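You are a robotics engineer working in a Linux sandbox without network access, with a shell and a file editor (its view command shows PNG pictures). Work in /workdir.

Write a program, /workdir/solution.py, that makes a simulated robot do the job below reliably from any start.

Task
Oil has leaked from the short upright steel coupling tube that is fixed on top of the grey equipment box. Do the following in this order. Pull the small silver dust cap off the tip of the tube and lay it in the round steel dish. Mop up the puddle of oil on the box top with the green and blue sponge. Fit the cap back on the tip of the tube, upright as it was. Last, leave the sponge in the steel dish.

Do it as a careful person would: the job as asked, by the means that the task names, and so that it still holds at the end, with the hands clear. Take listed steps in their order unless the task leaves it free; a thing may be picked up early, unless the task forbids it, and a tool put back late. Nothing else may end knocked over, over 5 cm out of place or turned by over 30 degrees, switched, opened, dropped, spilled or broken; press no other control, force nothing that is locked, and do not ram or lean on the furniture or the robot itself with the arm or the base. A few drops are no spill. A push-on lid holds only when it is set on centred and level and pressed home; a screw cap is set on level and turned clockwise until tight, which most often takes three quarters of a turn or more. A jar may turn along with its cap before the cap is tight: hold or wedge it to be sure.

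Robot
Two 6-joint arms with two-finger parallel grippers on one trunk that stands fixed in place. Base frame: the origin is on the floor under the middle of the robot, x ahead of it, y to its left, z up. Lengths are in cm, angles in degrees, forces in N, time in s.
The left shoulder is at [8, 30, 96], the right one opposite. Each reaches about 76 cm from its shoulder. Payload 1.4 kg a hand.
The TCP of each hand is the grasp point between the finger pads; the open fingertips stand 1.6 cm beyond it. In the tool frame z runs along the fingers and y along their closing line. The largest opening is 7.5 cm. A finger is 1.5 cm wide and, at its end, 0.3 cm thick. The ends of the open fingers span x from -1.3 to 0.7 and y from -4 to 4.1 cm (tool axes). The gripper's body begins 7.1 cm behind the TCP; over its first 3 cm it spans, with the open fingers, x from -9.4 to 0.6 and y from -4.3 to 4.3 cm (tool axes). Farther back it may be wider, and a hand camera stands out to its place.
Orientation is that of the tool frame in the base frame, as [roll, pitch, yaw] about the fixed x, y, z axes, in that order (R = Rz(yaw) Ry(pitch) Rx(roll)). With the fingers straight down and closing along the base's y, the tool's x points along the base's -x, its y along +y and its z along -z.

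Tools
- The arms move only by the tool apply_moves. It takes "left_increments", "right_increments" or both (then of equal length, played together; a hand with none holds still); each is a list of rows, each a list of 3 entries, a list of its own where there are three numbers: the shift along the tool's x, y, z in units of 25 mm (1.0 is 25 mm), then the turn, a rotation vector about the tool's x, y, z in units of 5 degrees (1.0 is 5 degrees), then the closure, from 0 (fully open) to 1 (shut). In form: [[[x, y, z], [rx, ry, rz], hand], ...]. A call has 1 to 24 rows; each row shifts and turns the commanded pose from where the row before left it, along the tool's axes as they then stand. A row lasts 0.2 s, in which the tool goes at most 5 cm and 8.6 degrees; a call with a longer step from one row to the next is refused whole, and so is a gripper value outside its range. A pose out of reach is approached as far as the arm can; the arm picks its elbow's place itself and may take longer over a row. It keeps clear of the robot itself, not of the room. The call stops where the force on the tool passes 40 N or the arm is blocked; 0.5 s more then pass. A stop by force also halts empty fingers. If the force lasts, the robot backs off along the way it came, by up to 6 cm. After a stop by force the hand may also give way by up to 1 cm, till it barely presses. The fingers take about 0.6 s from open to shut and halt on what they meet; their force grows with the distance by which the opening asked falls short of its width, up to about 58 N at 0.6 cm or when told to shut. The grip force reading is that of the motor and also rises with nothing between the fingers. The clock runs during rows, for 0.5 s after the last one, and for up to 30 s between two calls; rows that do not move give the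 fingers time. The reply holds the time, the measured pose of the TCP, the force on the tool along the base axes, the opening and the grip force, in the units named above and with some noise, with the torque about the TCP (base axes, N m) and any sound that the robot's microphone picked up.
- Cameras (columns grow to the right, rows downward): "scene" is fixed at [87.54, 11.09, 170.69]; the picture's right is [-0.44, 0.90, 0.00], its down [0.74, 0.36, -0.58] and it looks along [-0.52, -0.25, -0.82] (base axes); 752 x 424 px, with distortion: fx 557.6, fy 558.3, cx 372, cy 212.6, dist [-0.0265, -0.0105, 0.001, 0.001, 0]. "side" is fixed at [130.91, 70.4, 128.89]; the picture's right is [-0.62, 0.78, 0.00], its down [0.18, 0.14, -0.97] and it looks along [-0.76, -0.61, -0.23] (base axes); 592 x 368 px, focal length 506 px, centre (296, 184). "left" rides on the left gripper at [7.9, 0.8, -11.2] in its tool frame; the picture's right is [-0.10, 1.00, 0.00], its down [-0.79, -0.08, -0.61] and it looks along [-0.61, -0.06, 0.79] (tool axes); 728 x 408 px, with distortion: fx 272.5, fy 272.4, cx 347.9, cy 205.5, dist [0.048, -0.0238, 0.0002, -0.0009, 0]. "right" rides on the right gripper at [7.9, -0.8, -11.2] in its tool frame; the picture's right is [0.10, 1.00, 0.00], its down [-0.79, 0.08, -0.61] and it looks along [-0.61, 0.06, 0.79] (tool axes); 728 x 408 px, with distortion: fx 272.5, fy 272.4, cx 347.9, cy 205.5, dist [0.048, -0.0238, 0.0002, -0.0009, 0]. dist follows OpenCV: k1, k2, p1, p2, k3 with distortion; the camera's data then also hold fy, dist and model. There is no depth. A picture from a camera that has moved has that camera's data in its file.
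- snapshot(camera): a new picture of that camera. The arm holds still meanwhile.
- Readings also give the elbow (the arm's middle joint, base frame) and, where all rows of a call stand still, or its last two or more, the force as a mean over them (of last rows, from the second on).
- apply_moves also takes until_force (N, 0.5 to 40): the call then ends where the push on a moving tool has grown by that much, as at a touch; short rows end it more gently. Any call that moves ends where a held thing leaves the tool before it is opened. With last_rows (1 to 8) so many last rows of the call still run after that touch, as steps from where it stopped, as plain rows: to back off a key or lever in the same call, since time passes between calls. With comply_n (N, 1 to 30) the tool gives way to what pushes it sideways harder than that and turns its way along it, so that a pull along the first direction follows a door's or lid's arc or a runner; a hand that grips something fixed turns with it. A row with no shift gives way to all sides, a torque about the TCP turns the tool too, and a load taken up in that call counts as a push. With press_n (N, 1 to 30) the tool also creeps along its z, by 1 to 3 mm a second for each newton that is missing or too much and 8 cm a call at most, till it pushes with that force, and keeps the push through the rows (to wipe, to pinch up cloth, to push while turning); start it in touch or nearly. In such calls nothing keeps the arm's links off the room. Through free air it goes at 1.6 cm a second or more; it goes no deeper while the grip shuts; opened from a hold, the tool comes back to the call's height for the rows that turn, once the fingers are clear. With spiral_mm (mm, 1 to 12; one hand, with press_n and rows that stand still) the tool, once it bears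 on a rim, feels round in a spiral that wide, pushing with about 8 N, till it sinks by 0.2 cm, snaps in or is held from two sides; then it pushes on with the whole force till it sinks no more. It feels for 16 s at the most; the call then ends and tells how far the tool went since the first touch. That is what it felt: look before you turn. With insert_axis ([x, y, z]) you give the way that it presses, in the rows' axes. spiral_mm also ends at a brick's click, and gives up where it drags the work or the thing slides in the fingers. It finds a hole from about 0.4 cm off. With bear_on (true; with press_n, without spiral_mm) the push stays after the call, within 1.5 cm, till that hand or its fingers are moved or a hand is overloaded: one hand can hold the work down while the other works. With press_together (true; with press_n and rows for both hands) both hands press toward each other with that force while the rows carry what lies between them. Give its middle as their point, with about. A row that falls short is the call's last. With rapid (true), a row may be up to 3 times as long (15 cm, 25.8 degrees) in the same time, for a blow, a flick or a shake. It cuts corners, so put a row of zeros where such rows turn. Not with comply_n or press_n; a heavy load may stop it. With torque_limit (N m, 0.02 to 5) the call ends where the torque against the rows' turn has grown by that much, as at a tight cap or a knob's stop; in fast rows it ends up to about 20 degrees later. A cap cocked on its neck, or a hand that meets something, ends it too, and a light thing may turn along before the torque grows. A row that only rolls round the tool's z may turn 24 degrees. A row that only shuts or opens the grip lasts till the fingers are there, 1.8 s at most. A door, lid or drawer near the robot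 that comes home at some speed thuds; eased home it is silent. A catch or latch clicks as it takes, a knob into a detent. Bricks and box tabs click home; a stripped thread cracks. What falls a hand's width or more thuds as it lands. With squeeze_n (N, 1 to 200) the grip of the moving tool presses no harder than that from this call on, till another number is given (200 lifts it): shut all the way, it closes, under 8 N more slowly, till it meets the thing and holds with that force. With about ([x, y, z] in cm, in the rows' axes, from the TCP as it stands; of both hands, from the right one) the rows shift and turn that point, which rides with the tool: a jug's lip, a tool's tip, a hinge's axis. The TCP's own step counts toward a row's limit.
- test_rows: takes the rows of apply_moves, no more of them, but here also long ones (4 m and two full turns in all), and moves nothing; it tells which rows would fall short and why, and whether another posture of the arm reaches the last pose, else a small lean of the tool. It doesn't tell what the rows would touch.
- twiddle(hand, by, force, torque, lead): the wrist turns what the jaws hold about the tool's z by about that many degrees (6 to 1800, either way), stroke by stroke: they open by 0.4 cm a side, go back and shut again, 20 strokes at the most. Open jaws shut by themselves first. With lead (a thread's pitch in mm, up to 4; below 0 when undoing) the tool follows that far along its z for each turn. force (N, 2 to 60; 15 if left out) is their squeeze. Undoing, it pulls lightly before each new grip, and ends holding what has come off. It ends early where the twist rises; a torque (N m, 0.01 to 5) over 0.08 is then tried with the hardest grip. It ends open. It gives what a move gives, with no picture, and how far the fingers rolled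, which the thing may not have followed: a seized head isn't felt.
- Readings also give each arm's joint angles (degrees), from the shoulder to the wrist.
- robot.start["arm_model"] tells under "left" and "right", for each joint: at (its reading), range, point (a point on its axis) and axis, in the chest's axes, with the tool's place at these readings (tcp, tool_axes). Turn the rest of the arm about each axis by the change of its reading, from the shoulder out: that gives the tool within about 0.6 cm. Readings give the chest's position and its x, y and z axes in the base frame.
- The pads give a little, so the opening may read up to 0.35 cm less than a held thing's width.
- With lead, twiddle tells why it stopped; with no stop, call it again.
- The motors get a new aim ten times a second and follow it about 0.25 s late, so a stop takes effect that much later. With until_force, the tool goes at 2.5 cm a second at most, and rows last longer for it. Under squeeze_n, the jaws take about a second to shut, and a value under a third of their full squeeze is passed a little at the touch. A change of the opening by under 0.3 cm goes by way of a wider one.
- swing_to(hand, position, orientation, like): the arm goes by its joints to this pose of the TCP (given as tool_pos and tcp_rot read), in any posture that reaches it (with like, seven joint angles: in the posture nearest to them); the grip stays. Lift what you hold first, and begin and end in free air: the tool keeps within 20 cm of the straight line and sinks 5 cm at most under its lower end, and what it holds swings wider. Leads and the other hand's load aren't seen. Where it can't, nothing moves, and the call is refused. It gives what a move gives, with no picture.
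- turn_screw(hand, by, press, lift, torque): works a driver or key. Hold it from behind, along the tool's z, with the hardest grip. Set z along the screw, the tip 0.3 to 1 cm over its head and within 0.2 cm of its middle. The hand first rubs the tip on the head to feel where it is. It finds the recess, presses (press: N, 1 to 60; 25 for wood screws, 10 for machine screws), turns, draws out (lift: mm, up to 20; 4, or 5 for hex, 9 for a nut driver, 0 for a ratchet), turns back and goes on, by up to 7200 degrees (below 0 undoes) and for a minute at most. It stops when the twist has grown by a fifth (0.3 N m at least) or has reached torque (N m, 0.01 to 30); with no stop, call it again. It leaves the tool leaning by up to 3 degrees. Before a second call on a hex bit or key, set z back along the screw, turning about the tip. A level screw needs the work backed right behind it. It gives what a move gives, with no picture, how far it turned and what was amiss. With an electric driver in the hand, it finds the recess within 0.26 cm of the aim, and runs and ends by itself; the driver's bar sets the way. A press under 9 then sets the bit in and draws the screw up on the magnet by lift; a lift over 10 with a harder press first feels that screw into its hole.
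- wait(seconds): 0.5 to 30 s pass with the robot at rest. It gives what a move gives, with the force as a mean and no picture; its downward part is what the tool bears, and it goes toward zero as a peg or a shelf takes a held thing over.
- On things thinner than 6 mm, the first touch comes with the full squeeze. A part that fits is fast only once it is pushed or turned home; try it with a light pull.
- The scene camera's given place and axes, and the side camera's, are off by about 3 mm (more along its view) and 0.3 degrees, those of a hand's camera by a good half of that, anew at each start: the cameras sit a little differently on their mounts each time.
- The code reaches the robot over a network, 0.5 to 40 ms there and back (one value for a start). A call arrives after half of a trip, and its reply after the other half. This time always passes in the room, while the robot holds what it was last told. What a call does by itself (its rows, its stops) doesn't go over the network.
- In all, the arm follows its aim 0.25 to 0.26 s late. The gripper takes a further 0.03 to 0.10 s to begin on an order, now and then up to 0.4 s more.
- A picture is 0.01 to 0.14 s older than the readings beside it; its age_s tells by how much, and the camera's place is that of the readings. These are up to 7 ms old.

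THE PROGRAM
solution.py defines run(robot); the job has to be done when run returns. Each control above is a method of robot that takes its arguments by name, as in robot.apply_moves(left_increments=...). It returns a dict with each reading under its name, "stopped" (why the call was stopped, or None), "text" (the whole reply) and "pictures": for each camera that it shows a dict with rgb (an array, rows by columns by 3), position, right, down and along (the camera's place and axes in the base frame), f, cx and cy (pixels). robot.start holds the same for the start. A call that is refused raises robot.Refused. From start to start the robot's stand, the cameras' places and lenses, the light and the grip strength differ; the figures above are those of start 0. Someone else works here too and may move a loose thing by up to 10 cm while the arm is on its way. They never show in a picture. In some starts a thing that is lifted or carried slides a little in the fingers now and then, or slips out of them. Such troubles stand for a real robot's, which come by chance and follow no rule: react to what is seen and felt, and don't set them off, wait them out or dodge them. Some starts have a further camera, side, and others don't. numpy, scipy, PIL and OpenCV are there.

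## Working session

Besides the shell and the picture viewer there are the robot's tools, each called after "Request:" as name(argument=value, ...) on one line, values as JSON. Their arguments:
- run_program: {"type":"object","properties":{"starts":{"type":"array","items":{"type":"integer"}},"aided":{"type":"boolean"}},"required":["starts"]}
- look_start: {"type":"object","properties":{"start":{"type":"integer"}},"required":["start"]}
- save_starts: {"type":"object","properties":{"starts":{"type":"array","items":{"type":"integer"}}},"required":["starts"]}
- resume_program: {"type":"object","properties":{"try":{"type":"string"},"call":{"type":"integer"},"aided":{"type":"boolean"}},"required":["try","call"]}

Start 0 reads:
t: 0.0
left_tool_pos: [30.58, 29.85, 88.66]
left_tcp_rot: [-179.5, 0.0, 179.7]
left_contact_force: [-0.9, -0.8, -0.6]
left_ft_torque: [-0.02, 0.04, 0.03]
left_finger_gap: 7.5
left_finger_force: 0.0
left_joint angles: [0.1, 7.7, 0.0, 118.0, 54.2, 89.5, -0.2]
left_elbow: [11.71, 30.06, 122.26]
right_tool_pos: [39.88, -30.05, 88.58]
right_tcp_rot: [179.7, 0.5, -179.9]
right_contact_force: [1.0, 0.6, 0.1]
right_ft_torque: [0.03, -0.01, 0.0]
right_finger_gap: 7.52
right_finger_force: 0.1
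right_joint angles: [-0.2, 26.6, 0.0, 93.2, 59.7, 89.7, -0.3]
right_elbow: [19.88, -30.25, 119.35]
chest position: [-0.0, 0.0, 95.98]
chest axes: [[1.0, 0.0, 0.0], [0.0, 1.0, 0.0], [0.0, 0.0, 1.0]]
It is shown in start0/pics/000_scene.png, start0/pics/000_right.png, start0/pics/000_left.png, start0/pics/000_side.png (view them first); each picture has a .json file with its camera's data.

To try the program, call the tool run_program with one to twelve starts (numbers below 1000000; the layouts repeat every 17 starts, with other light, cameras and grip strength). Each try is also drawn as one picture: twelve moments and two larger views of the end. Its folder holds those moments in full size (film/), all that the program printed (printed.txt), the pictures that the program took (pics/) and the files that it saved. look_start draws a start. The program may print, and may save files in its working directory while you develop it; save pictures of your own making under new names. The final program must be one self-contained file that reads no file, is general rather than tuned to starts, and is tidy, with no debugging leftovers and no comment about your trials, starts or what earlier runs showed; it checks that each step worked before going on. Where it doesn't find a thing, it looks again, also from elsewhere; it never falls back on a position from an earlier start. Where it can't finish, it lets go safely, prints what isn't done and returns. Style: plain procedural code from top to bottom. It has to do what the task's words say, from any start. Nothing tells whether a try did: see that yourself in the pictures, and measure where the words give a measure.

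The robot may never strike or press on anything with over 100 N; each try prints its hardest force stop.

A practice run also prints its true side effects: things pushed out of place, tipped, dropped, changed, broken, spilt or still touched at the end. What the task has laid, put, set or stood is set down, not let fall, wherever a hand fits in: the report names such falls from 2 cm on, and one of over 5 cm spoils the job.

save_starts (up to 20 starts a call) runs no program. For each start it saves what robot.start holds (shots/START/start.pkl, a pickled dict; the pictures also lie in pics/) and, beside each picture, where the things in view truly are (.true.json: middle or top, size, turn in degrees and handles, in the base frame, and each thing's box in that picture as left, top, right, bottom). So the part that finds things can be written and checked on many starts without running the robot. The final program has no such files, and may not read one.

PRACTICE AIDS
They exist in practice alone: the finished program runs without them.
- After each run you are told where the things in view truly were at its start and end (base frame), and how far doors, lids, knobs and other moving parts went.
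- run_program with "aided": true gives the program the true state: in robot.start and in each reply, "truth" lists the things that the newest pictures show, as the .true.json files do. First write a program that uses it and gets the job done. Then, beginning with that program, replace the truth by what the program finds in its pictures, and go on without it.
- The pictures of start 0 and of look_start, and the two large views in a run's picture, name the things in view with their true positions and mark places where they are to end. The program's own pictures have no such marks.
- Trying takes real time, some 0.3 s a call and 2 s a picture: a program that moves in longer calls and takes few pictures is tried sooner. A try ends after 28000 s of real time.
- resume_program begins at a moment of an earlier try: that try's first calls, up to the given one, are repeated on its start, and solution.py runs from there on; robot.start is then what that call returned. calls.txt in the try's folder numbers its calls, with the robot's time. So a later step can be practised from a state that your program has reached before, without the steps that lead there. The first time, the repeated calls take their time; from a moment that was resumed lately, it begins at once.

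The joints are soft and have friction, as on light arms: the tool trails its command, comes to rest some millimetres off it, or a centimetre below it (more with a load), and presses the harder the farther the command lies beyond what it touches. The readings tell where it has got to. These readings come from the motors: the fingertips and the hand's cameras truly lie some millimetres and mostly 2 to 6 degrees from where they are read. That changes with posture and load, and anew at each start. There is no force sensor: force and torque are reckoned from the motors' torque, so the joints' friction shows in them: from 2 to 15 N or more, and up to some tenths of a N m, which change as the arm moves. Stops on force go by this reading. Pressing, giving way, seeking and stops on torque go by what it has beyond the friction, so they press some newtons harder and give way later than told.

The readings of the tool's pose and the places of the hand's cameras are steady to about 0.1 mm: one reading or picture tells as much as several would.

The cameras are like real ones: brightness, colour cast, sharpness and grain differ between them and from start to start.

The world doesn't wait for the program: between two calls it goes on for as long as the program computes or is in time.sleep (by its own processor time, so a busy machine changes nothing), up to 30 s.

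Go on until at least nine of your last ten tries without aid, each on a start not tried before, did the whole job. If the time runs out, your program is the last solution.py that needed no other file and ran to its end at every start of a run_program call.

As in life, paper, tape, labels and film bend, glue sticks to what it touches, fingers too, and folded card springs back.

```bash
cd /workdir; ls -laR . | head -50; cat start0/pics/*.json; nproc; free -g; python3 -c "import cv2, numpy, scipy; print(cv2.__version__, numpy.__version__, scipy.__version__)"
```

```text
.:
total 16
drwxr-xr-x  4 agent agent 4096 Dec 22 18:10 .
drwxr-xr-x 22 root  root  4096 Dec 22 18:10 ..
drwxr-xr-x  2 agent agent 4096 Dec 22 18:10 pics
drwxr-xr-x  3 agent agent 4096 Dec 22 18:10 start0

./pics:
total 8
drwxr-xr-x 2 agent agent 4096 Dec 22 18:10 .
drwxr-xr-x 4 agent agent 4096 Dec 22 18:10 ..

./start0:
total 12
drwxr-xr-x 3 agent agent 4096 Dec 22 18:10 .
drwxr-xr-x 4 agent agent 4096 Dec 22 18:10 ..
drwxr-xr-x 2 agent agent 4096 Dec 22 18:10 pics

./start0/pics:
total 1428
drwxr-xr-x 2 agent agent   4096 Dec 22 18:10 .
drwxr-xr-x 3 agent agent   4096 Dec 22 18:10 ..
-rw-r--r-- 1 agent agent    275 Jan  1  1970 000_left.json
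-rw-r--r-- 1 agent agent 375838 Jan  1  1970 000_left.png
-rw-r--r-- 1 agent agent    271 Jan  1  1970 000_right.json
-rw-r--r-- 1 agent agent 350894 Jan  1  1970 000_right.png
-rw-r--r-- 1 agent agent    272 Jan  1  1970 000_scene.json
-rw-r--r-- 1 agent agent 412764 Jan  1  1970 000_scene.png
-rw-r--r-- 1 agent agent    195 Jan  1  1970 000_side.json
-rw-r--r-- 1 agent agent 292999 Jan  1  1970 000_side.png
{"position": [22.67, 30.76, 99.95], "right": [0.1031, 0.9947, -0.0083], "down": [0.7851, -0.0762, 0.6147], "along": [0.6108, -0.0698, -0.7887], "f": 272.5, "cx": 347.9, "cy": 205.5, "fy": 272.4, "dist": [0.048, -0.0238, 0.0002, -0.0009, 0], "model": "radial", "age_s": 0.048}{"position": [31.96, -30.9, 99.75], "right": [-0.0988, 0.9951, 0.0039], "down": [0.7802, 0.075, 0.621], "along": [0.6177, 0.0644, -0.7838], "f": 272.5, "cx": 347.9, "cy": 205.5, "fy": 272.4, "dist": [0.048, -0.0238, 0.0002, -0.0009, 0], "model": "radial", "age_s": 0.039}{"position": [87.54, 11.09, 170.69], "right": [-0.4352, 0.9003, 0.0], "down": [0.7361, 0.3558, -0.5758], "along": [-0.5184, -0.2506, -0.8176], "f": 557.6, "cx": 372.0, "cy": 212.6, "fy": 558.3, "dist": [-0.0265, -0.0105, 0.001, 0.001, 0], "model": "radial", "age_s": 0.11}{"position": [130.91, 70.4, 128.89], "right": [-0.6219, 0.7831, 0.0], "down": [0.178, 0.1414, -0.9738], "along": [-0.7626, -0.6056, -0.2273], "f": 505.5, "cx": 296.0, "cy": 184.0, "age_s": 0.063}2
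               total        used        free      shared  buff/cache   available
Mem:               3           0           3           0           0           3
Swap:              0           0           0
4.12.0 2.3.5 1.16.1
```

View /workdir/start0/pics/000_scene.png

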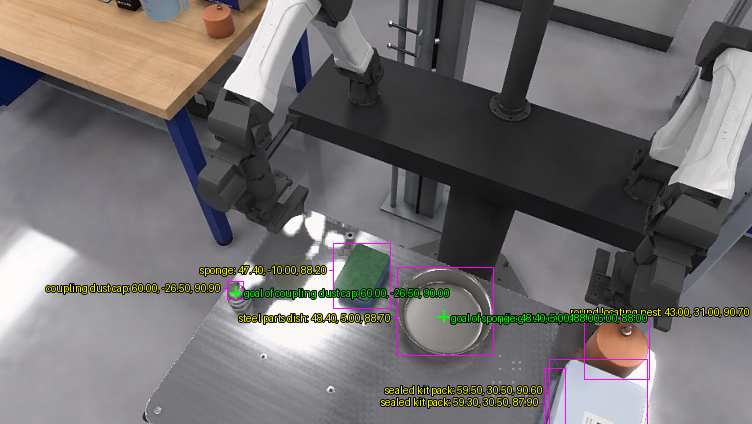

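View /workdir/start0/pics/000_right.png

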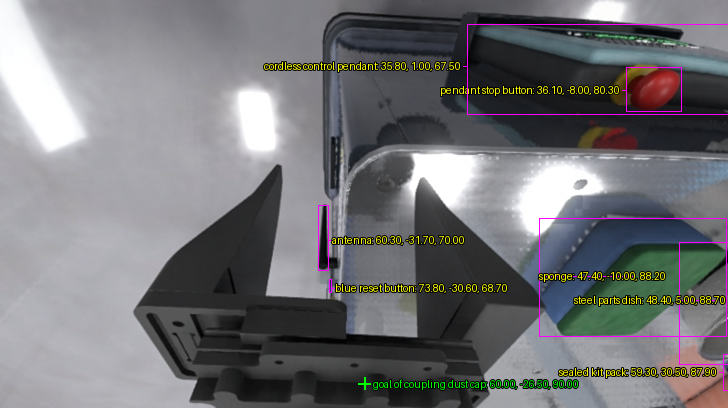

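View /workdir/start0/pics/000_left.png

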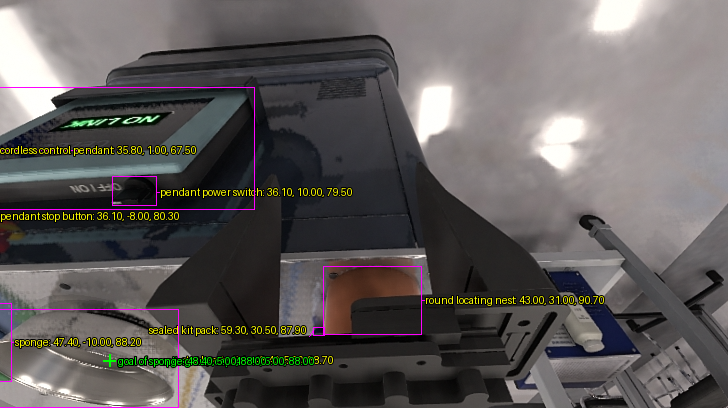

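View /workdir/start0/pics/000_side.png

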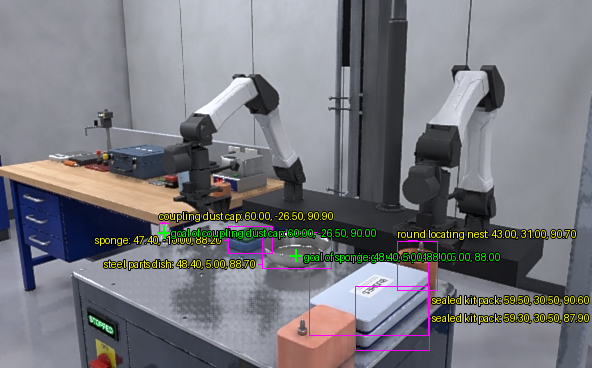

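Request:
save_starts(starts=[0,1,2,3,4,5,6,7,8,9,10,11,12,13,14,15,16])

```text
shots/0: start.pkl, pics/000_scene.true.json, pics/000_right.true.json, pics/000_left.true.json, pics/000_side.true.json
shots/1: start.pkl, pics/000_scene.true.json, pics/000_right.true.json, pics/000_left.true.json, pics/000_side.true.json
shots/2: start.pkl, pics/000_scene.true.json, pics/000_right.true.json, pics/000_left.true.json, pics/000_side.true.json
shots/3: start.pkl, pics/000_scene.true.json, pics/000_right.true.json, pics/000_left.true.json, pics/000_side.true.json
shots/4: start.pkl, pics/000_scene.true.json, pics/000_right.true.json, pics/000_left.true.json, pics/000_side.true.json
shots/5: start.pkl, pics/000_scene.true.json, pics/000_right.true.json, pics/000_left.true.json, pics/000_side.true.json
shots/6: start.pkl, pics/000_scene.true.json, pics/000_right.true.json, pics/000_left.true.json, pics/000_side.true.json
shots/7: start.pkl, pics/000_scene.true.json, pics/000_right.true.json, pics/000_left.true.json, pics/000_side.true.json
shots/8: start.pkl, pics/000_scene.true.json, pics/000_right.true.json, pics/000_left.true.json, pics/000_side.true.json
shots/9: start.pkl, pics/000_scene.true.json, pics/000_right.true.json, pics/000_left.true.json, pics/000_side.true.json
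shots/10: start.pkl, pics/000_scene.true.json, pics/000_right.true.json, pics/000_left.true.json, pics/000_side.true.json
shots/11: start.pkl, pics/000_scene.true.json, pics/000_right.true.json, pics/000_left.true.json, pics/000_side.true.json
shots/12: start.pkl, pics/000_scene.true.json, pics/000_right.true.json, pics/000_left.true.json, pics/000_side.true.json
shots/13: start.pkl, pics/000_scene.true.json, pics/000_right.true.json, pics/000_left.true.json, pics/000_side.true.json
shots/14: start.pkl, pics/000_scene.true.json, pics/000_right.true.json, pics/000_left.true.json, pics/000_side.true.json
shots/15: start.pkl, pics/000_scene.true.json, pics/000_right.true.json, pics/000_left.true.json, pics/000_side.true.json
shots/16: start.pkl, pics/000_scene.true.json, pics/000_right.true.json, pics/000_left.true.json, pics/000_side.true.json
```

```bash
cd /workdir; ls shots/0 shots/0/pics; cat shots/0/pics/000_scene.true.json; echo; python3 -c "
import pickle
s=pickle.load(open('shots/0/start.pkl','rb'))
for k,v in s.items():
    if k=='pictures':
        for c,p in v.items(): print(c,{a:(b if a!='rgb' else b.shape) for a,b in p.items()})
    else: print(k,v)
"
```

```text
shots/0:
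pics
start.pkl

shots/0/pics:
000_left.json
000_left.png
000_left.true.json
000_right.json
000_right.png
000_right.true.json
000_scene.json
000_scene.png
000_scene.true.json
000_side.json
000_side.png
000_side.true.json
{"time_s": 0.0, "things": [{"name": "coupling dust cap", "centre": [60.0, -26.5, 90.9], "size": [2.3, 2.2, 1.7], "yaw": 0.0, "tilt": 0, "foot_top_z": [90.0, 91.7], "box": [227, 281, 243, 299]}, {"name": "parts dish", "top": [48.4, 5.0, 88.0], "size": [9.4, 9.4], "yaw": 0.0}, {"name": "sponge", "centre": [47.4, -10.0, 88.2], "corners": [[51.9, -7.0, 86.9], [42.9, -7.0, 86.9], [42.9, -13.0, 86.9], [51.9, -13.0, 89.5]], "top_z": 89.8, "box": [333, 243, 390, 308]}, {"name": "round locating nest", "centre": [43.0, 31.0, 90.7], "size": [7.7, 7.7, 8.3], "yaw": 0.0, "tilt": 0, "foot_top_z": [86.6, 94.9], "box": [584, 318, 649, 379]}, {"name": "pendant power switch", "centre": [36.1, 10.0, 79.5], "handles": [[36.1, 10.0, 80.3]], "moves": "turns", "axis": [0.0, 0.0, -1.0], "pivot": [36.1, 10.0, 78.5], "now": 90.0, "shut_open": [0.0, 90.0]}, {"name": "pendant stop button", "centre": [36.1, -8.0, 80.3], "handles": [[36.1, -8.0, 80.5]], "moves": "slides", "axis": [0.0, 0.0, -1.0], "now": 0.0, "shut_open": [0.0, 0.5]}, {"name": "antenna", "centre": [60.3, -31.7, 70.0], "handles": [[60.6, -31.7, 66.3]], "moves": "turns", "axis": [0.0, 1.0, 0.0], "pivot": [60.2, -31.7, 75.3], "now": 0.0, "shut_open": [0.0, 180.0]}, {"name": "sealed kit pack", "centre": [59.3, 30.5, 87.9], "size": [22.9, 11.4, 2.6], "yaw": 0.0, "tilt": 0, "foot_top_z": [86.6, 89.2], "box": [545, 368, 565, 431]}, {"name": "sealed kit pack", "centre": [59.5, 30.5, 90.6], "size": [22.9, 11.4, 2.6], "yaw": 1.0, "tilt": 0, "foot_top_z": [89.2, 91.9], "box": [549, 359, 647, 431]}, {"name": "steel parts dish", "centre":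 [48.4, 5.0, 88.7], "size": [15.0, 14.6, 4.2], "yaw": 0.0, "tilt": 0, "foot_top_z": [86.6, 90.8], "box": [397, 267, 493, 355]}, {"name": "cordless control pendant", "centre": [35.8, 1.0, 67.5], "size": [27.2, 4.0, 22.9], "yaw": -90.0, "tilt": 0, "foot_top_z": [56.1, 79.0]}, {"name": "blue reset button", "centre": [73.8, -30.6, 68.7], "handles": [[73.8, -30.8, 68.7]], "moves": "slides", "axis": [0.0, 1.0, 0.0], "now": -0.0, "shut_open": [0.0, 0.3]}]}
stopped None
text t: 0.0
left_tool_pos: [30.58, 29.85, 88.66]
left_tcp_rot: [-179.5, 0.0, 179.7]
left_contact_force: [-0.9, -0.8, -0.6]
left_ft_torque: [-0.02, 0.04, 0.03]
left_finger_gap: 7.5
left_finger_force: 0.0
left_joint angles: [0.1, 7.7, 0.0, 118.0, 54.2, 89.5, -0.2]
left_elbow: [11.71, 30.06, 122.26]
right_tool_pos: [39.88, -30.05, 88.58]
right_tcp_rot: [179.7, 0.5, -179.9]
right_contact_force: [1.0, 0.6, 0.1]
right_ft_torque: [0.03, -0.01, 0.0]
right_finger_gap: 7.52
right_finger_force: 0.1
right_joint angles: [-0.2, 26.6, 0.0, 93.2, 59.7, 89.7, -0.3]
right_elbow: [19.88, -30.25, 119.35]
chest position: [-0.0, 0.0, 95.98]
chest axes: [[1.0, 0.0, 0.0], [0.0, 1.0, 0.0], [0.0, 0.0, 1.0]]
t 0.0
left_tool_pos [30.58, 29.85, 88.66]
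left_tcp_rot [-179.5, 0.0, 179.7]
left_contact_force [-0.9, -0.8, -0.6]
left_ft_torque [-0.02, 0.04, 0.03]
left_finger_gap 7.5
left_finger_force 0.0
left_joint angles [0.1, 7.7, 0.0, 118.0, 54.2, 89.5, -0.2]
left_elbow [11.71, 30.06, 122.26]
right_tool_pos [39.88, -30.05, 88.58]
right_tcp_rot [179.7, 0.5, -179.9]
right_contact_force [1.0, 0.6, 0.1]
right_ft_torque [0.03, -0.01, 0.0]
right_finger_gap 7.52
right_finger_force 0.1
right_joint angles [-0.2, 26.6, 0.0, 93.2, 59.7, 89.7, -0.3]
right_elbow [19.88, -30.25, 119.35]
chest position [-0.0, 0.0, 95.98]
chest axes [[1.0, 0.0, 0.0], [0.0, 1.0, 0.0], [0.0, 0.0, 1.0]]
scene {'position': array([ 87.54,  11.09, 170.69]), 'right': array([-0.4352,  0.9003,  0.    ]), 'down': array([ 0.7361,  0.3558, -0.5758]), 'along': array([-0.5184, -0.2506, -0.8176]), 'f': 557.6, 'cx': 372.0, 'cy': 212.6, 'fy': 558.3, 'dist': array([-0.0265, -0.0105,  0.001 ,  0.001 ,  0.    ]), 'model': 'radial', 'age_s': 0.11, 'rgb': (424, 752, 3)}
right {'position': array([ 31.96, -30.9 ,  99.75]), 'right': array([-0.0988,  0.9951,  0.0039]), 'down': array([0.7802, 0.075 , 0.621 ]), 'along': array([ 0.6177,  0.0644, -0.7838]), 'f': 272.5, 'cx': 347.9, 'cy': 205.5, 'fy': 272.4, 'dist': array([ 0.048 , -0.0238,  0.0002, -0.0009,  0.    ]), 'model': 'radial', 'age_s': 0.039, 'rgb': (408, 728, 3)}
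left {'position': array([22.67, 30.76, 99.95]), 'right': array([ 0.1031,  0.9947, -0.0083]), 'down': array([ 0.7851, -0.0762,  0.6147]), 'along': array([ 0.6108, -0.0698, -0.7887]), 'f': 272.5, 'cx': 347.9, 'cy': 205.5, 'fy': 272.4, 'dist': array([ 0.048 , -0.0238,  0.0002, -0.0009,  0.    ]), 'model': 'radial', 'age_s': 0.048, 'rgb': (408, 728, 3)}
side {'position': array([130.91,  70.4 , 128.89]), 'right': array([-0.6219,  0.7831,  0.    ]), 'down': array([ 0.178 ,  0.1414, -0.9738]), 'along': array([-0.7626, -0.6056, -0.2273]), 'f': 505.5, 'cx': 296.0, 'cy': 184.0, 'age_s': 0.063, 'rgb': (368, 592, 3)}
arm_model {'left': {'at': [0.08, 7.74, 0.0, 117.98, 54.23, 89.53, -0.23], 'range': [[-148.0, 173.0], [-88.0, 118.0], [0.0, 0.0], [2.0, 175.0], [-88.0, 88.0], [2.0, 178.0], [-118.0, 118.0]], 'point': [[6.0, 30.0, -4.09], [8.0, 29.99, 0.0], [8.0, 29.99, 0.0], [11.56, 29.99, 26.16], [34.95, 29.96, 16.73], [38.91, 29.95, 9.33], [34.96, 29.93, 5.8]], 'axis': [[0.0, 0.0, -1.0], [0.0014, 1.0, 0.0], [0.0, 0.0, 0.0], [0.0014, 1.0, 0.0], [0.0014, 1.0, 0.0], [1.0, -0.0014, 0.0008], [-0.0008, 0.0082, 1.0]], 'slides': [False, False, False, False, False, False, False], 'tcp': [30.57, 29.85, -7.31], 'tool_axes': [[-1.0, 0.0055, -0.0009], [0.0055, 1.0, -0.0082], [0.0008, -0.0082, -1.0]]}, 'right': {'at': [-0.19, 26.58, 0.0, 93.17, 59.71, 89.69, -0.28], 'range': [[-148.0, 173.0], [-88.0, 118.0], [0.0, 0.0], [2.0, 175.0], [-88.0, 88.0], [2.0, 178.0], [-118.0, 118.0]], 'point': [[6.0, -30.0, -4.09], [8.0, -30.0, 0.0], [8.0, -30.0, 0.0], [19.81, -30.04, 23.61], [44.06, -30.13, 16.66], [48.08, -30.14, 9.3], [44.16, -30.11, 5.74]], 'axis': [[0.0, 0.0, 1.0], [0.0034, 1.0, 0.0], [0.0, 0.0, 0.0], [0.0034, 1.0, 0.0], [0.0034, 1.0, 0.0], [-1.0, 0.0034, -0.0096], [0.0096, 0.0054, -0.9999]], 'slides':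 [False, False, False, False, False, False, False], 'tcp': [39.89, -30.04, -7.41], 'tool_axes': [[-1.0, -0.0015, -0.0096], [-0.0015, 1.0, 0.0054], [0.0096, 0.0054, -0.9999]]}}
```

```bash
cd /workdir; mkdir -p tmp; cat > tmp/sheet.py <<'E'
import pickle,cv2,numpy as np,json
for g in range(3):
    ims=[]
    for i in range(g*6,min(17,g*6+6)):
        s=pickle.load(open(f'shots/{i}/start.pkl','rb'))
        im=s['pictures']['scene']['rgb'].copy()
        im=cv2.resize(im,(752,424))
        cv2.putText(im,str(i),(5,25),0,0.9,(255,0,0),2)
        ims.append(im)
    while len(ims)<6: ims.append(ims[0]*0)
    cv2.imwrite(f'tmp/sheet{g}.png',np.vstack([np.hstack(ims[k:k+2]) for k in (0,2,4)])[:,:,::-1])
for i in range(17):
    s=pickle.load(open(f'shots/{i}/start.pkl','rb'))
    print(i,list(s['pictures']),s['pictures']['scene']['rgb'].shape,s['pictures']['scene']['position'],s['pictures']['scene']['f'],s['left_tool_pos'],s['right_tool_pos'],s['chest position'] if 'chest position' in s else None)
    T={}
    for c in s['pictures']:
        t=json.load(open(f'shots/{i}/pics/000_{c}.true.json'))
        for o in (t if isinstance(t,list) else t['things']):
            T[o['name']]=o
    for n,o in T.items():
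        print('    ',{k:v for k,v in o.items() if k not in('box',)})
E
python3 tmp/sheet.py | head -60
```

```text
0 ['scene', 'right', 'left', 'side'] (424, 752, 3) [ 87.54  11.09 170.69] 557.6 [30.58, 29.85, 88.66] [39.88, -30.05, 88.58] [-0.0, 0.0, 95.98]
     {'name': 'coupling dust cap', 'centre': [60.0, -26.5, 90.9], 'size': [2.3, 2.2, 1.7], 'yaw': 0.0, 'tilt': 0, 'foot_top_z': [90.0, 91.7]}
     {'name': 'parts dish', 'top': [48.4, 5.0, 88.0], 'size': [9.4, 9.4], 'yaw': 0.0}
     {'name': 'sponge', 'centre': [47.4, -10.0, 88.2], 'corners': [[51.9, -7.0, 86.9], [42.9, -7.0, 86.9], [42.9, -13.0, 86.9], [51.9, -13.0, 89.5]], 'top_z': 89.8}
     {'name': 'round locating nest', 'centre': [43.0, 31.0, 90.7], 'size': [7.7, 7.7, 8.3], 'yaw': 0.0, 'tilt': 0, 'foot_top_z': [86.6, 94.9]}
     {'name': 'pendant power switch', 'centre': [36.1, 10.0, 79.5], 'handles': [[36.1, 10.0, 80.3]], 'moves': 'turns', 'axis': [0.0, 0.0, -1.0], 'pivot': [36.1, 10.0, 78.5], 'now': 90.0, 'shut_open': [0.0, 90.0]}
     {'name': 'pendant stop button', 'centre': [36.1, -8.0, 80.3], 'handles': [[36.1, -8.0, 80.5]], 'moves': 'slides', 'axis': [0.0, 0.0, -1.0], 'now': 0.0, 'shut_open': [0.0, 0.5]}
     {'name': 'antenna', 'centre': [60.3, -31.7, 70.0], 'handles': [[60.6, -31.7, 66.3]], 'moves': 'turns', 'axis': [0.0, 1.0, 0.0], 'pivot': [60.2, -31.7, 75.3], 'now': 0.0, 'shut_open': [0.0, 180.0]}
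     {'name': 'sealed kit pack', 'centre': [59.5, 30.5, 90.6], 'size': [22.9, 11.4, 2.6], 'yaw': 1.0, 'tilt': 0, 'foot_top_z': [89.2, 91.9]}
     {'name': 'steel parts dish', 'centre': [48.4, 5.0, 88.7], 'size': [15.0, 14.6, 4.2], 'yaw': 0.0, 'tilt': 0, 'foot_top_z': [86.6, 90.8]}
     {'name': 'cordless control pendant', 'centre': [35.8, 1.0, 67.5], 'size': [27.2, 4.0, 22.9], 'yaw': -90.0, 'tilt': 0, 'foot_top_z': [56.1, 79.0]}
     {'name': 'blue reset button', 'centre': [73.8, -30.6, 68.7], 'handles': [[73.8, -30.8, 68.7]], 'moves': 'slides', 'axis': [0.0, 1.0, 0.0], 'now': -0.0, 'shut_open': [0.0, 0.3]}
1 ['scene', 'right', 'left', 'side'] (424, 752, 3) [ 92.18  45.63 160.86] 557.6 [23.75, 46.31, 103.45] [39.78, -29.91, 88.56] [0.01, 0.01, 96.02]
     {'name': 'coupling dust cap', 'centre': [55.0, -26.5, 90.9], 'size': [2.3, 2.2, 1.7], 'yaw': 0.0, 'tilt': 0, 'foot_top_z': [90.0, 91.7]}
     {'name': 'parts dish', 'top': [43.4, 5.0, 88.0], 'size': [9.4, 9.4], 'yaw': 0.0}
     {'name': 'sponge', 'centre': [42.4, -10.0, 88.2], 'corners': [[46.9, -7.0, 86.9], [37.9, -7.0, 86.9], [37.9, -13.0, 86.9], [46.9, -13.0, 89.5]], 'top_z': 89.8}
     {'name': 'antenna', 'centre': [55.3, -31.7, 70.0], 'handles': [[55.6, -31.7, 66.3]], 'moves': 'turns', 'axis': [0.0, 1.0, 0.0], 'pivot': [55.2, -31.7, 75.3], 'now': 0.0, 'shut_open': [0.0, 180.0]}
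     {'name': 'round locating nest', 'centre': [38.0, 31.0, 90.7], 'size': [7.7, 7.7, 8.3], 'yaw': 0.0, 'tilt': 0, 'foot_top_z': [86.6, 94.9]}
     {'name': 'pendant stop button', 'centre': [31.1, -8.0, 80.3], 'handles': [[31.1, -8.0, 80.5]], 'moves': 'slides', 'axis': [0.0, 0.0, -1.0], 'now': 0.0, 'shut_open': [0.0, 0.5]}
     {'name': 'emergency stop button', 'centre': [68.7, -32.7, 74.9], 'handles': [[68.7, -32.9, 74.9]], 'moves': 'slides', 'axis': [0.0, 1.0, 0.0], 'now': 0.0, 'shut_open': [0.0, 0.6]}
     {'name': 'steel parts dish', 'centre': [43.4, 5.0, 88.7], 'size': [15.0, 14.6, 4.2], 'yaw': 0.0, 'tilt': 0, 'foot_top_z': [86.6, 90.8]}
     {'name': 'blue reset button', 'centre': [68.8, -30.6, 68.7], 'handles': [[68.8, -30.8, 68.7]], 'moves': 'slides', 'axis': [0.0, 1.0, 0.0], 'now': -0.0, 'shut_open': [0.0, 0.3]}
     {'name': 'sealed kit pack', 'centre': [54.3, 30.5, 87.9], 'size': [22.9, 11.4, 2.6], 'yaw': 0.0, 'tilt': 0, 'foot_top_z': [86.6, 89.2]}
     {'name': 'cordless control pendant', 'centre': [30.8, 1.0, 67.5], 'size': [27.2, 4.0, 22.9], 'yaw': -90.0, 'tilt': 0, 'foot_top_z': [56.1, 79.0]}
     {'name': 'pendant power switch', 'centre': [31.1, 10.0, 79.5], 'handles': [[31.1, 10.0, 80.3]], 'moves': 'turns', 'axis': [0.0, 0.0, -1.0], 'pivot': [31.1, 10.0, 78.5], 'now': 90.0, 'shut_open': [0.0, 90.0]}
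2 ['scene', 'right', 'left', 'side'] (424, 752, 3) [ 48.97  44.65 164.59] 525.3 [29.76, 24.43, 88.54] [39.86, -30.28, 88.55] [0.0, 0.01, 95.99]
     {'name': 'coupling dust cap', 'centre': [55.0, -21.5, 90.9], 'size': [2.3, 2.2, 1.7], 'yaw': 0.0, 'tilt': 0, 'foot_top_z': [90.0, 91.7]}
     {'name': 'parts dish', 'top': [43.4, 10.0, 88.0], 'size': [9.4, 9.4], 'yaw': 0.0}
     {'name': 'sponge', 'centre': [42.4, -5.0, 88.2], 'corners': [[46.9, -2.0, 86.9], [37.9, -2.0, 86.9], [37.9, -8.0, 86.9], [46.9, -8.0, 89.5]], 'top_z': 89.8}
     {'name': 'pendant power switch', 'centre': [31.1, 15.0, 79.5], 'handles': [[31.1, 15.0, 80.3]], 'moves': 'turns', 'axis': [0.0, 0.0, -1.0], 'pivot': [31.1, 15.0, 78.5], 'now': 90.0, 'shut_open': [0.0, 90.0]}
     {'name': 'round locating nest', 'centre': [38.0, 36.0, 90.7], 'size': [7.7, 7.7, 8.3], 'yaw': 0.0, 'tilt': 0, 'foot_top_z': [86.6, 94.9]}
     {'name': 'steel parts dish', 'centre': [43.4, 10.0, 88.7], 'size': [15.0, 14.6, 4.2], 'yaw': 0.0, 'tilt': 0, 'foot_top_z': [86.6, 90.8]}
     {'name': 'antenna', 'centre': [55.3, -26.7, 70.0], 'handles': [[55.6, -26.7, 66.3]], 'moves': 'turns', 'axis': [0.0, 1.0, 0.0], 'pivot': [55.2, -26.7, 75.3], 'now': 0.0, 'shut_open': [0.0, 180.0]}
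     {'name': 'sealed kit pack', 'centre': [54.5, 35.5, 90.6], 'size': [22.9, 11.4, 2.6], 'yaw': 1.0, 'tilt': 0, 'foot_top_z': [89.2, 91.9]}
     {'name': 'cordless control pendant', 'centre': [30.8, 6.0, 67.5], 'size': [27.2, 4.0, 22.9], 'yaw': -90.0, 'tilt': 0, 'foot_top_z': [56.1, 79.0]}
     {'name': 'pendant stop button', 'centre': [31.1, -3.0, 80.3], 'handles': [[31.1, -3.0, 80.5]], 'moves': 'slides', 'axis': [0.0, 0.0, -1.0], 'now': 0.0, 'shut_open': [0.0, 0.5]}
     {'name': 'emergency stop button', 'centre': [68.7, -27.7, 74.9], 'handles': [[68.7, -27.9, 74.9]], 'moves': 'slides', 'axis': [0.0, 1.0, 0.0], 'now': 0.0, 'shut_open': [0.0, 0.6]}
     {'name': 'blue reset button', 'centre': [68.8, -25.6, 68.7], 'handles': [[68.8, -25.8, 68.7]], 'moves': 'slides', 'axis': [0.0, 1.0, 0.0], 'now': -0.0, 'shut_open': [0.0, 0.3]}
     {'name': 'oblong locating nest', 'centre': [71.9, 36.5, 90.7], 'size': [11.5, 7.0, 8.3], 'yaw': 1.0, 'tilt': 0, 'foot_top_z': [86.6, 94.9]}
3 ['scene', 'right', 'left', 'side'] (424, 752, 3) [ 79.99  54.09 151.93] 557.6 [30.47, 30.22, 88.89] [39.85, -29.96, 88.57] [0.01, -0.01, 96.0]
     {'name': 'coupling dust cap', 'centre': [60.0, -26.5, 90.9], 'size': [2.3, 2.2, 1.7], 'yaw': 0.0, 'tilt': 0, 'foot_top_z': [90.0, 91.7]}
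     {'name': 'parts dish', 'top': [48.4, 5.0, 88.0], 'size': [9.4, 9.4], 'yaw': 0.0}
     {'name': 'sponge', 'centre': [47.4, -10.0, 88.2], 'corners': [[51.9, -7.0, 86.9], [42.9, -7.0, 86.9], [42.9, -13.0, 86.9], [51.9, -13.0, 89.5]], 'top_z': 89.8}
     {'name': 'round locating nest', 'centre': [43.0, 31.0, 90.7], 'size': [7.7, 7.7, 8.3], 'yaw': 0.0, 'tilt': 0, 'foot_top_z': [86.6, 94.9]}
     {'name': 'pendant power switch', 'centre': [36.1, 10.0, 79.5], 'handles': [[36.1, 10.0, 80.3]], 'moves': 'turns', 'axis': [0.0, 0.0, -1.0], 'pivot': [36.1, 10.0, 78.5], 'now': 90.0, 'shut_open': [0.0, 90.0]}
     {'name': 'pendant stop button', 'centre': [36.1, -8.0, 80.3], 'handles': [[36.1, -8.0, 80.5]], 'moves': 'slides', 'axis': [0.0, 0.0, -1.0], 'now': 0.0, 'shut_open': [0.0, 0.5]}
     {'name': 'antenna', 'centre': [60.3, -31.7, 70.0], 'handles': [[60.6, -31.7, 66.3]], 'moves': 'turns', 'axis': [0.0, 1.0, 0.0], 'pivot': [60.2, -31.7, 75.3], 'now': 0.0, 'shut_open': [0.0, 180.0]}
     {'name': 'sealed kit pack', 'centre': [59.5, 30.5, 90.6], 'size': [22.9, 11.4, 2.6], 'yaw': 1.0, 'tilt': 0, 'foot_top_z': [89.2, 91.9]}
     {'name': 'steel parts dish', 'centre': [48.4, 5.0, 88.7], 'size': [15.0, 14.6, 4.2], 'yaw': 0.0, 'tilt': 0, 'foot_top_z': [86.6, 90.8]}
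     {'name': 'cordless control pendant', 'centre': [35.8, 1.0, 67.5], 'size': [27.2, 4.0, 22.9], 'yaw': -90.0, 'tilt': 0, 'foot_top_z': [56.1, 79.0]}
     {'name': 'blue reset button', 'centre': [73.8, -30.6, 68.7], 'handles': [[73.8, -30.8, 68.7]], 'moves': 'slides', 'axis': [0.0, 1.0, 0.0], 'now': -0.0, 'shut_open': [0.0, 0.3]}
4 ['scene', 'right', 'left', 'side'] (424, 752, 3) [ 21.89  69.15 164.57] 557.6 [23.69, 46.35, 103.45] [39.75, -30.06, 88.57] [-0.0, 0.01, 96.01]
     {'name': 'coupling dust cap', 'centre': [55.0, -26.5, 90.9], 'size': [2.3, 2.2, 1.7], 'yaw': 0.0, 'tilt': 0, 'foot_top_z': [90.0, 91.7]}
     {'name': 'parts dish', 'top': [43.4, 5.0, 88.0], 'size': [9.4, 9.4], 'yaw': 0.0}
     {'name': 'sponge', 'centre': [42.4, -10.0, 88.2], 'corners': [[46.9, -7.0, 86.9], [37.9, -7.0, 86.9], [37.9, -13.0, 86.9], [46.9, -13.0, 89.5]], 'top_z': 89.8}
     {'name': 'antenna', 'centre': [55.3, -31.7, 70.0], 'handles': [[55.6, -31.7, 66.3]], 'moves': 'turns', 'axis': [0.0, 1.0, 0.0], 'pivot': [55.2, -31.7, 75.3], 'now': 0.0, 'shut_open': [0.0, 180.0]}
     {'name': 'round locating nest', 'centre': [38.0, 31.0, 90.7], 'size': [7.7, 7.7, 8.3], 'yaw': 0.0, 'tilt': 0, 'foot_top_z': [86.6, 94.9]}
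     {'name': 'pendant stop button', 'centre': [31.1, -8.0, 80.3], 'handles': [[31.1, -8.0, 80.5]], 'moves': 'slides', 'axis': [0.0, 0.0, -1.0], 'now': 0.0, 'shut_open': [0.0, 0.5]}
     {'name': 'emergency stop button', 'centre': [68.7, -32.7, 74.9], 'handles': [[68.7, -32.9, 74.9]], 'moves': 'slides', 'axis': [0.0, 1.0, 0.0], 'now': 0.0, 'shut_open': [0.0, 0.6]}
     {'name': 'blue reset button', 'centre': [68.8, -30.6, 68.7], 'handles': [[68.8, -30.8, 68.7]], 'moves': 'slides', 'axis': [0.0, 1.0, 0.0], 'now': -0.0, 'shut_open': [0.0, 0.3]}Traceback (most recent call last):
  File "/workdir/tmp/sheet.py", line 21, in <module>
    print('    ',{k:v for k,v in o.items() if k not in('box',)})
    ~~~~~^^^^^^^^^^^^^^^^^^^^^^^^^^^^^^^^^^^^^^^^^^^^^^^^^^^^^^^
BrokenPipeError: [Errno 32] Broken pipe
```

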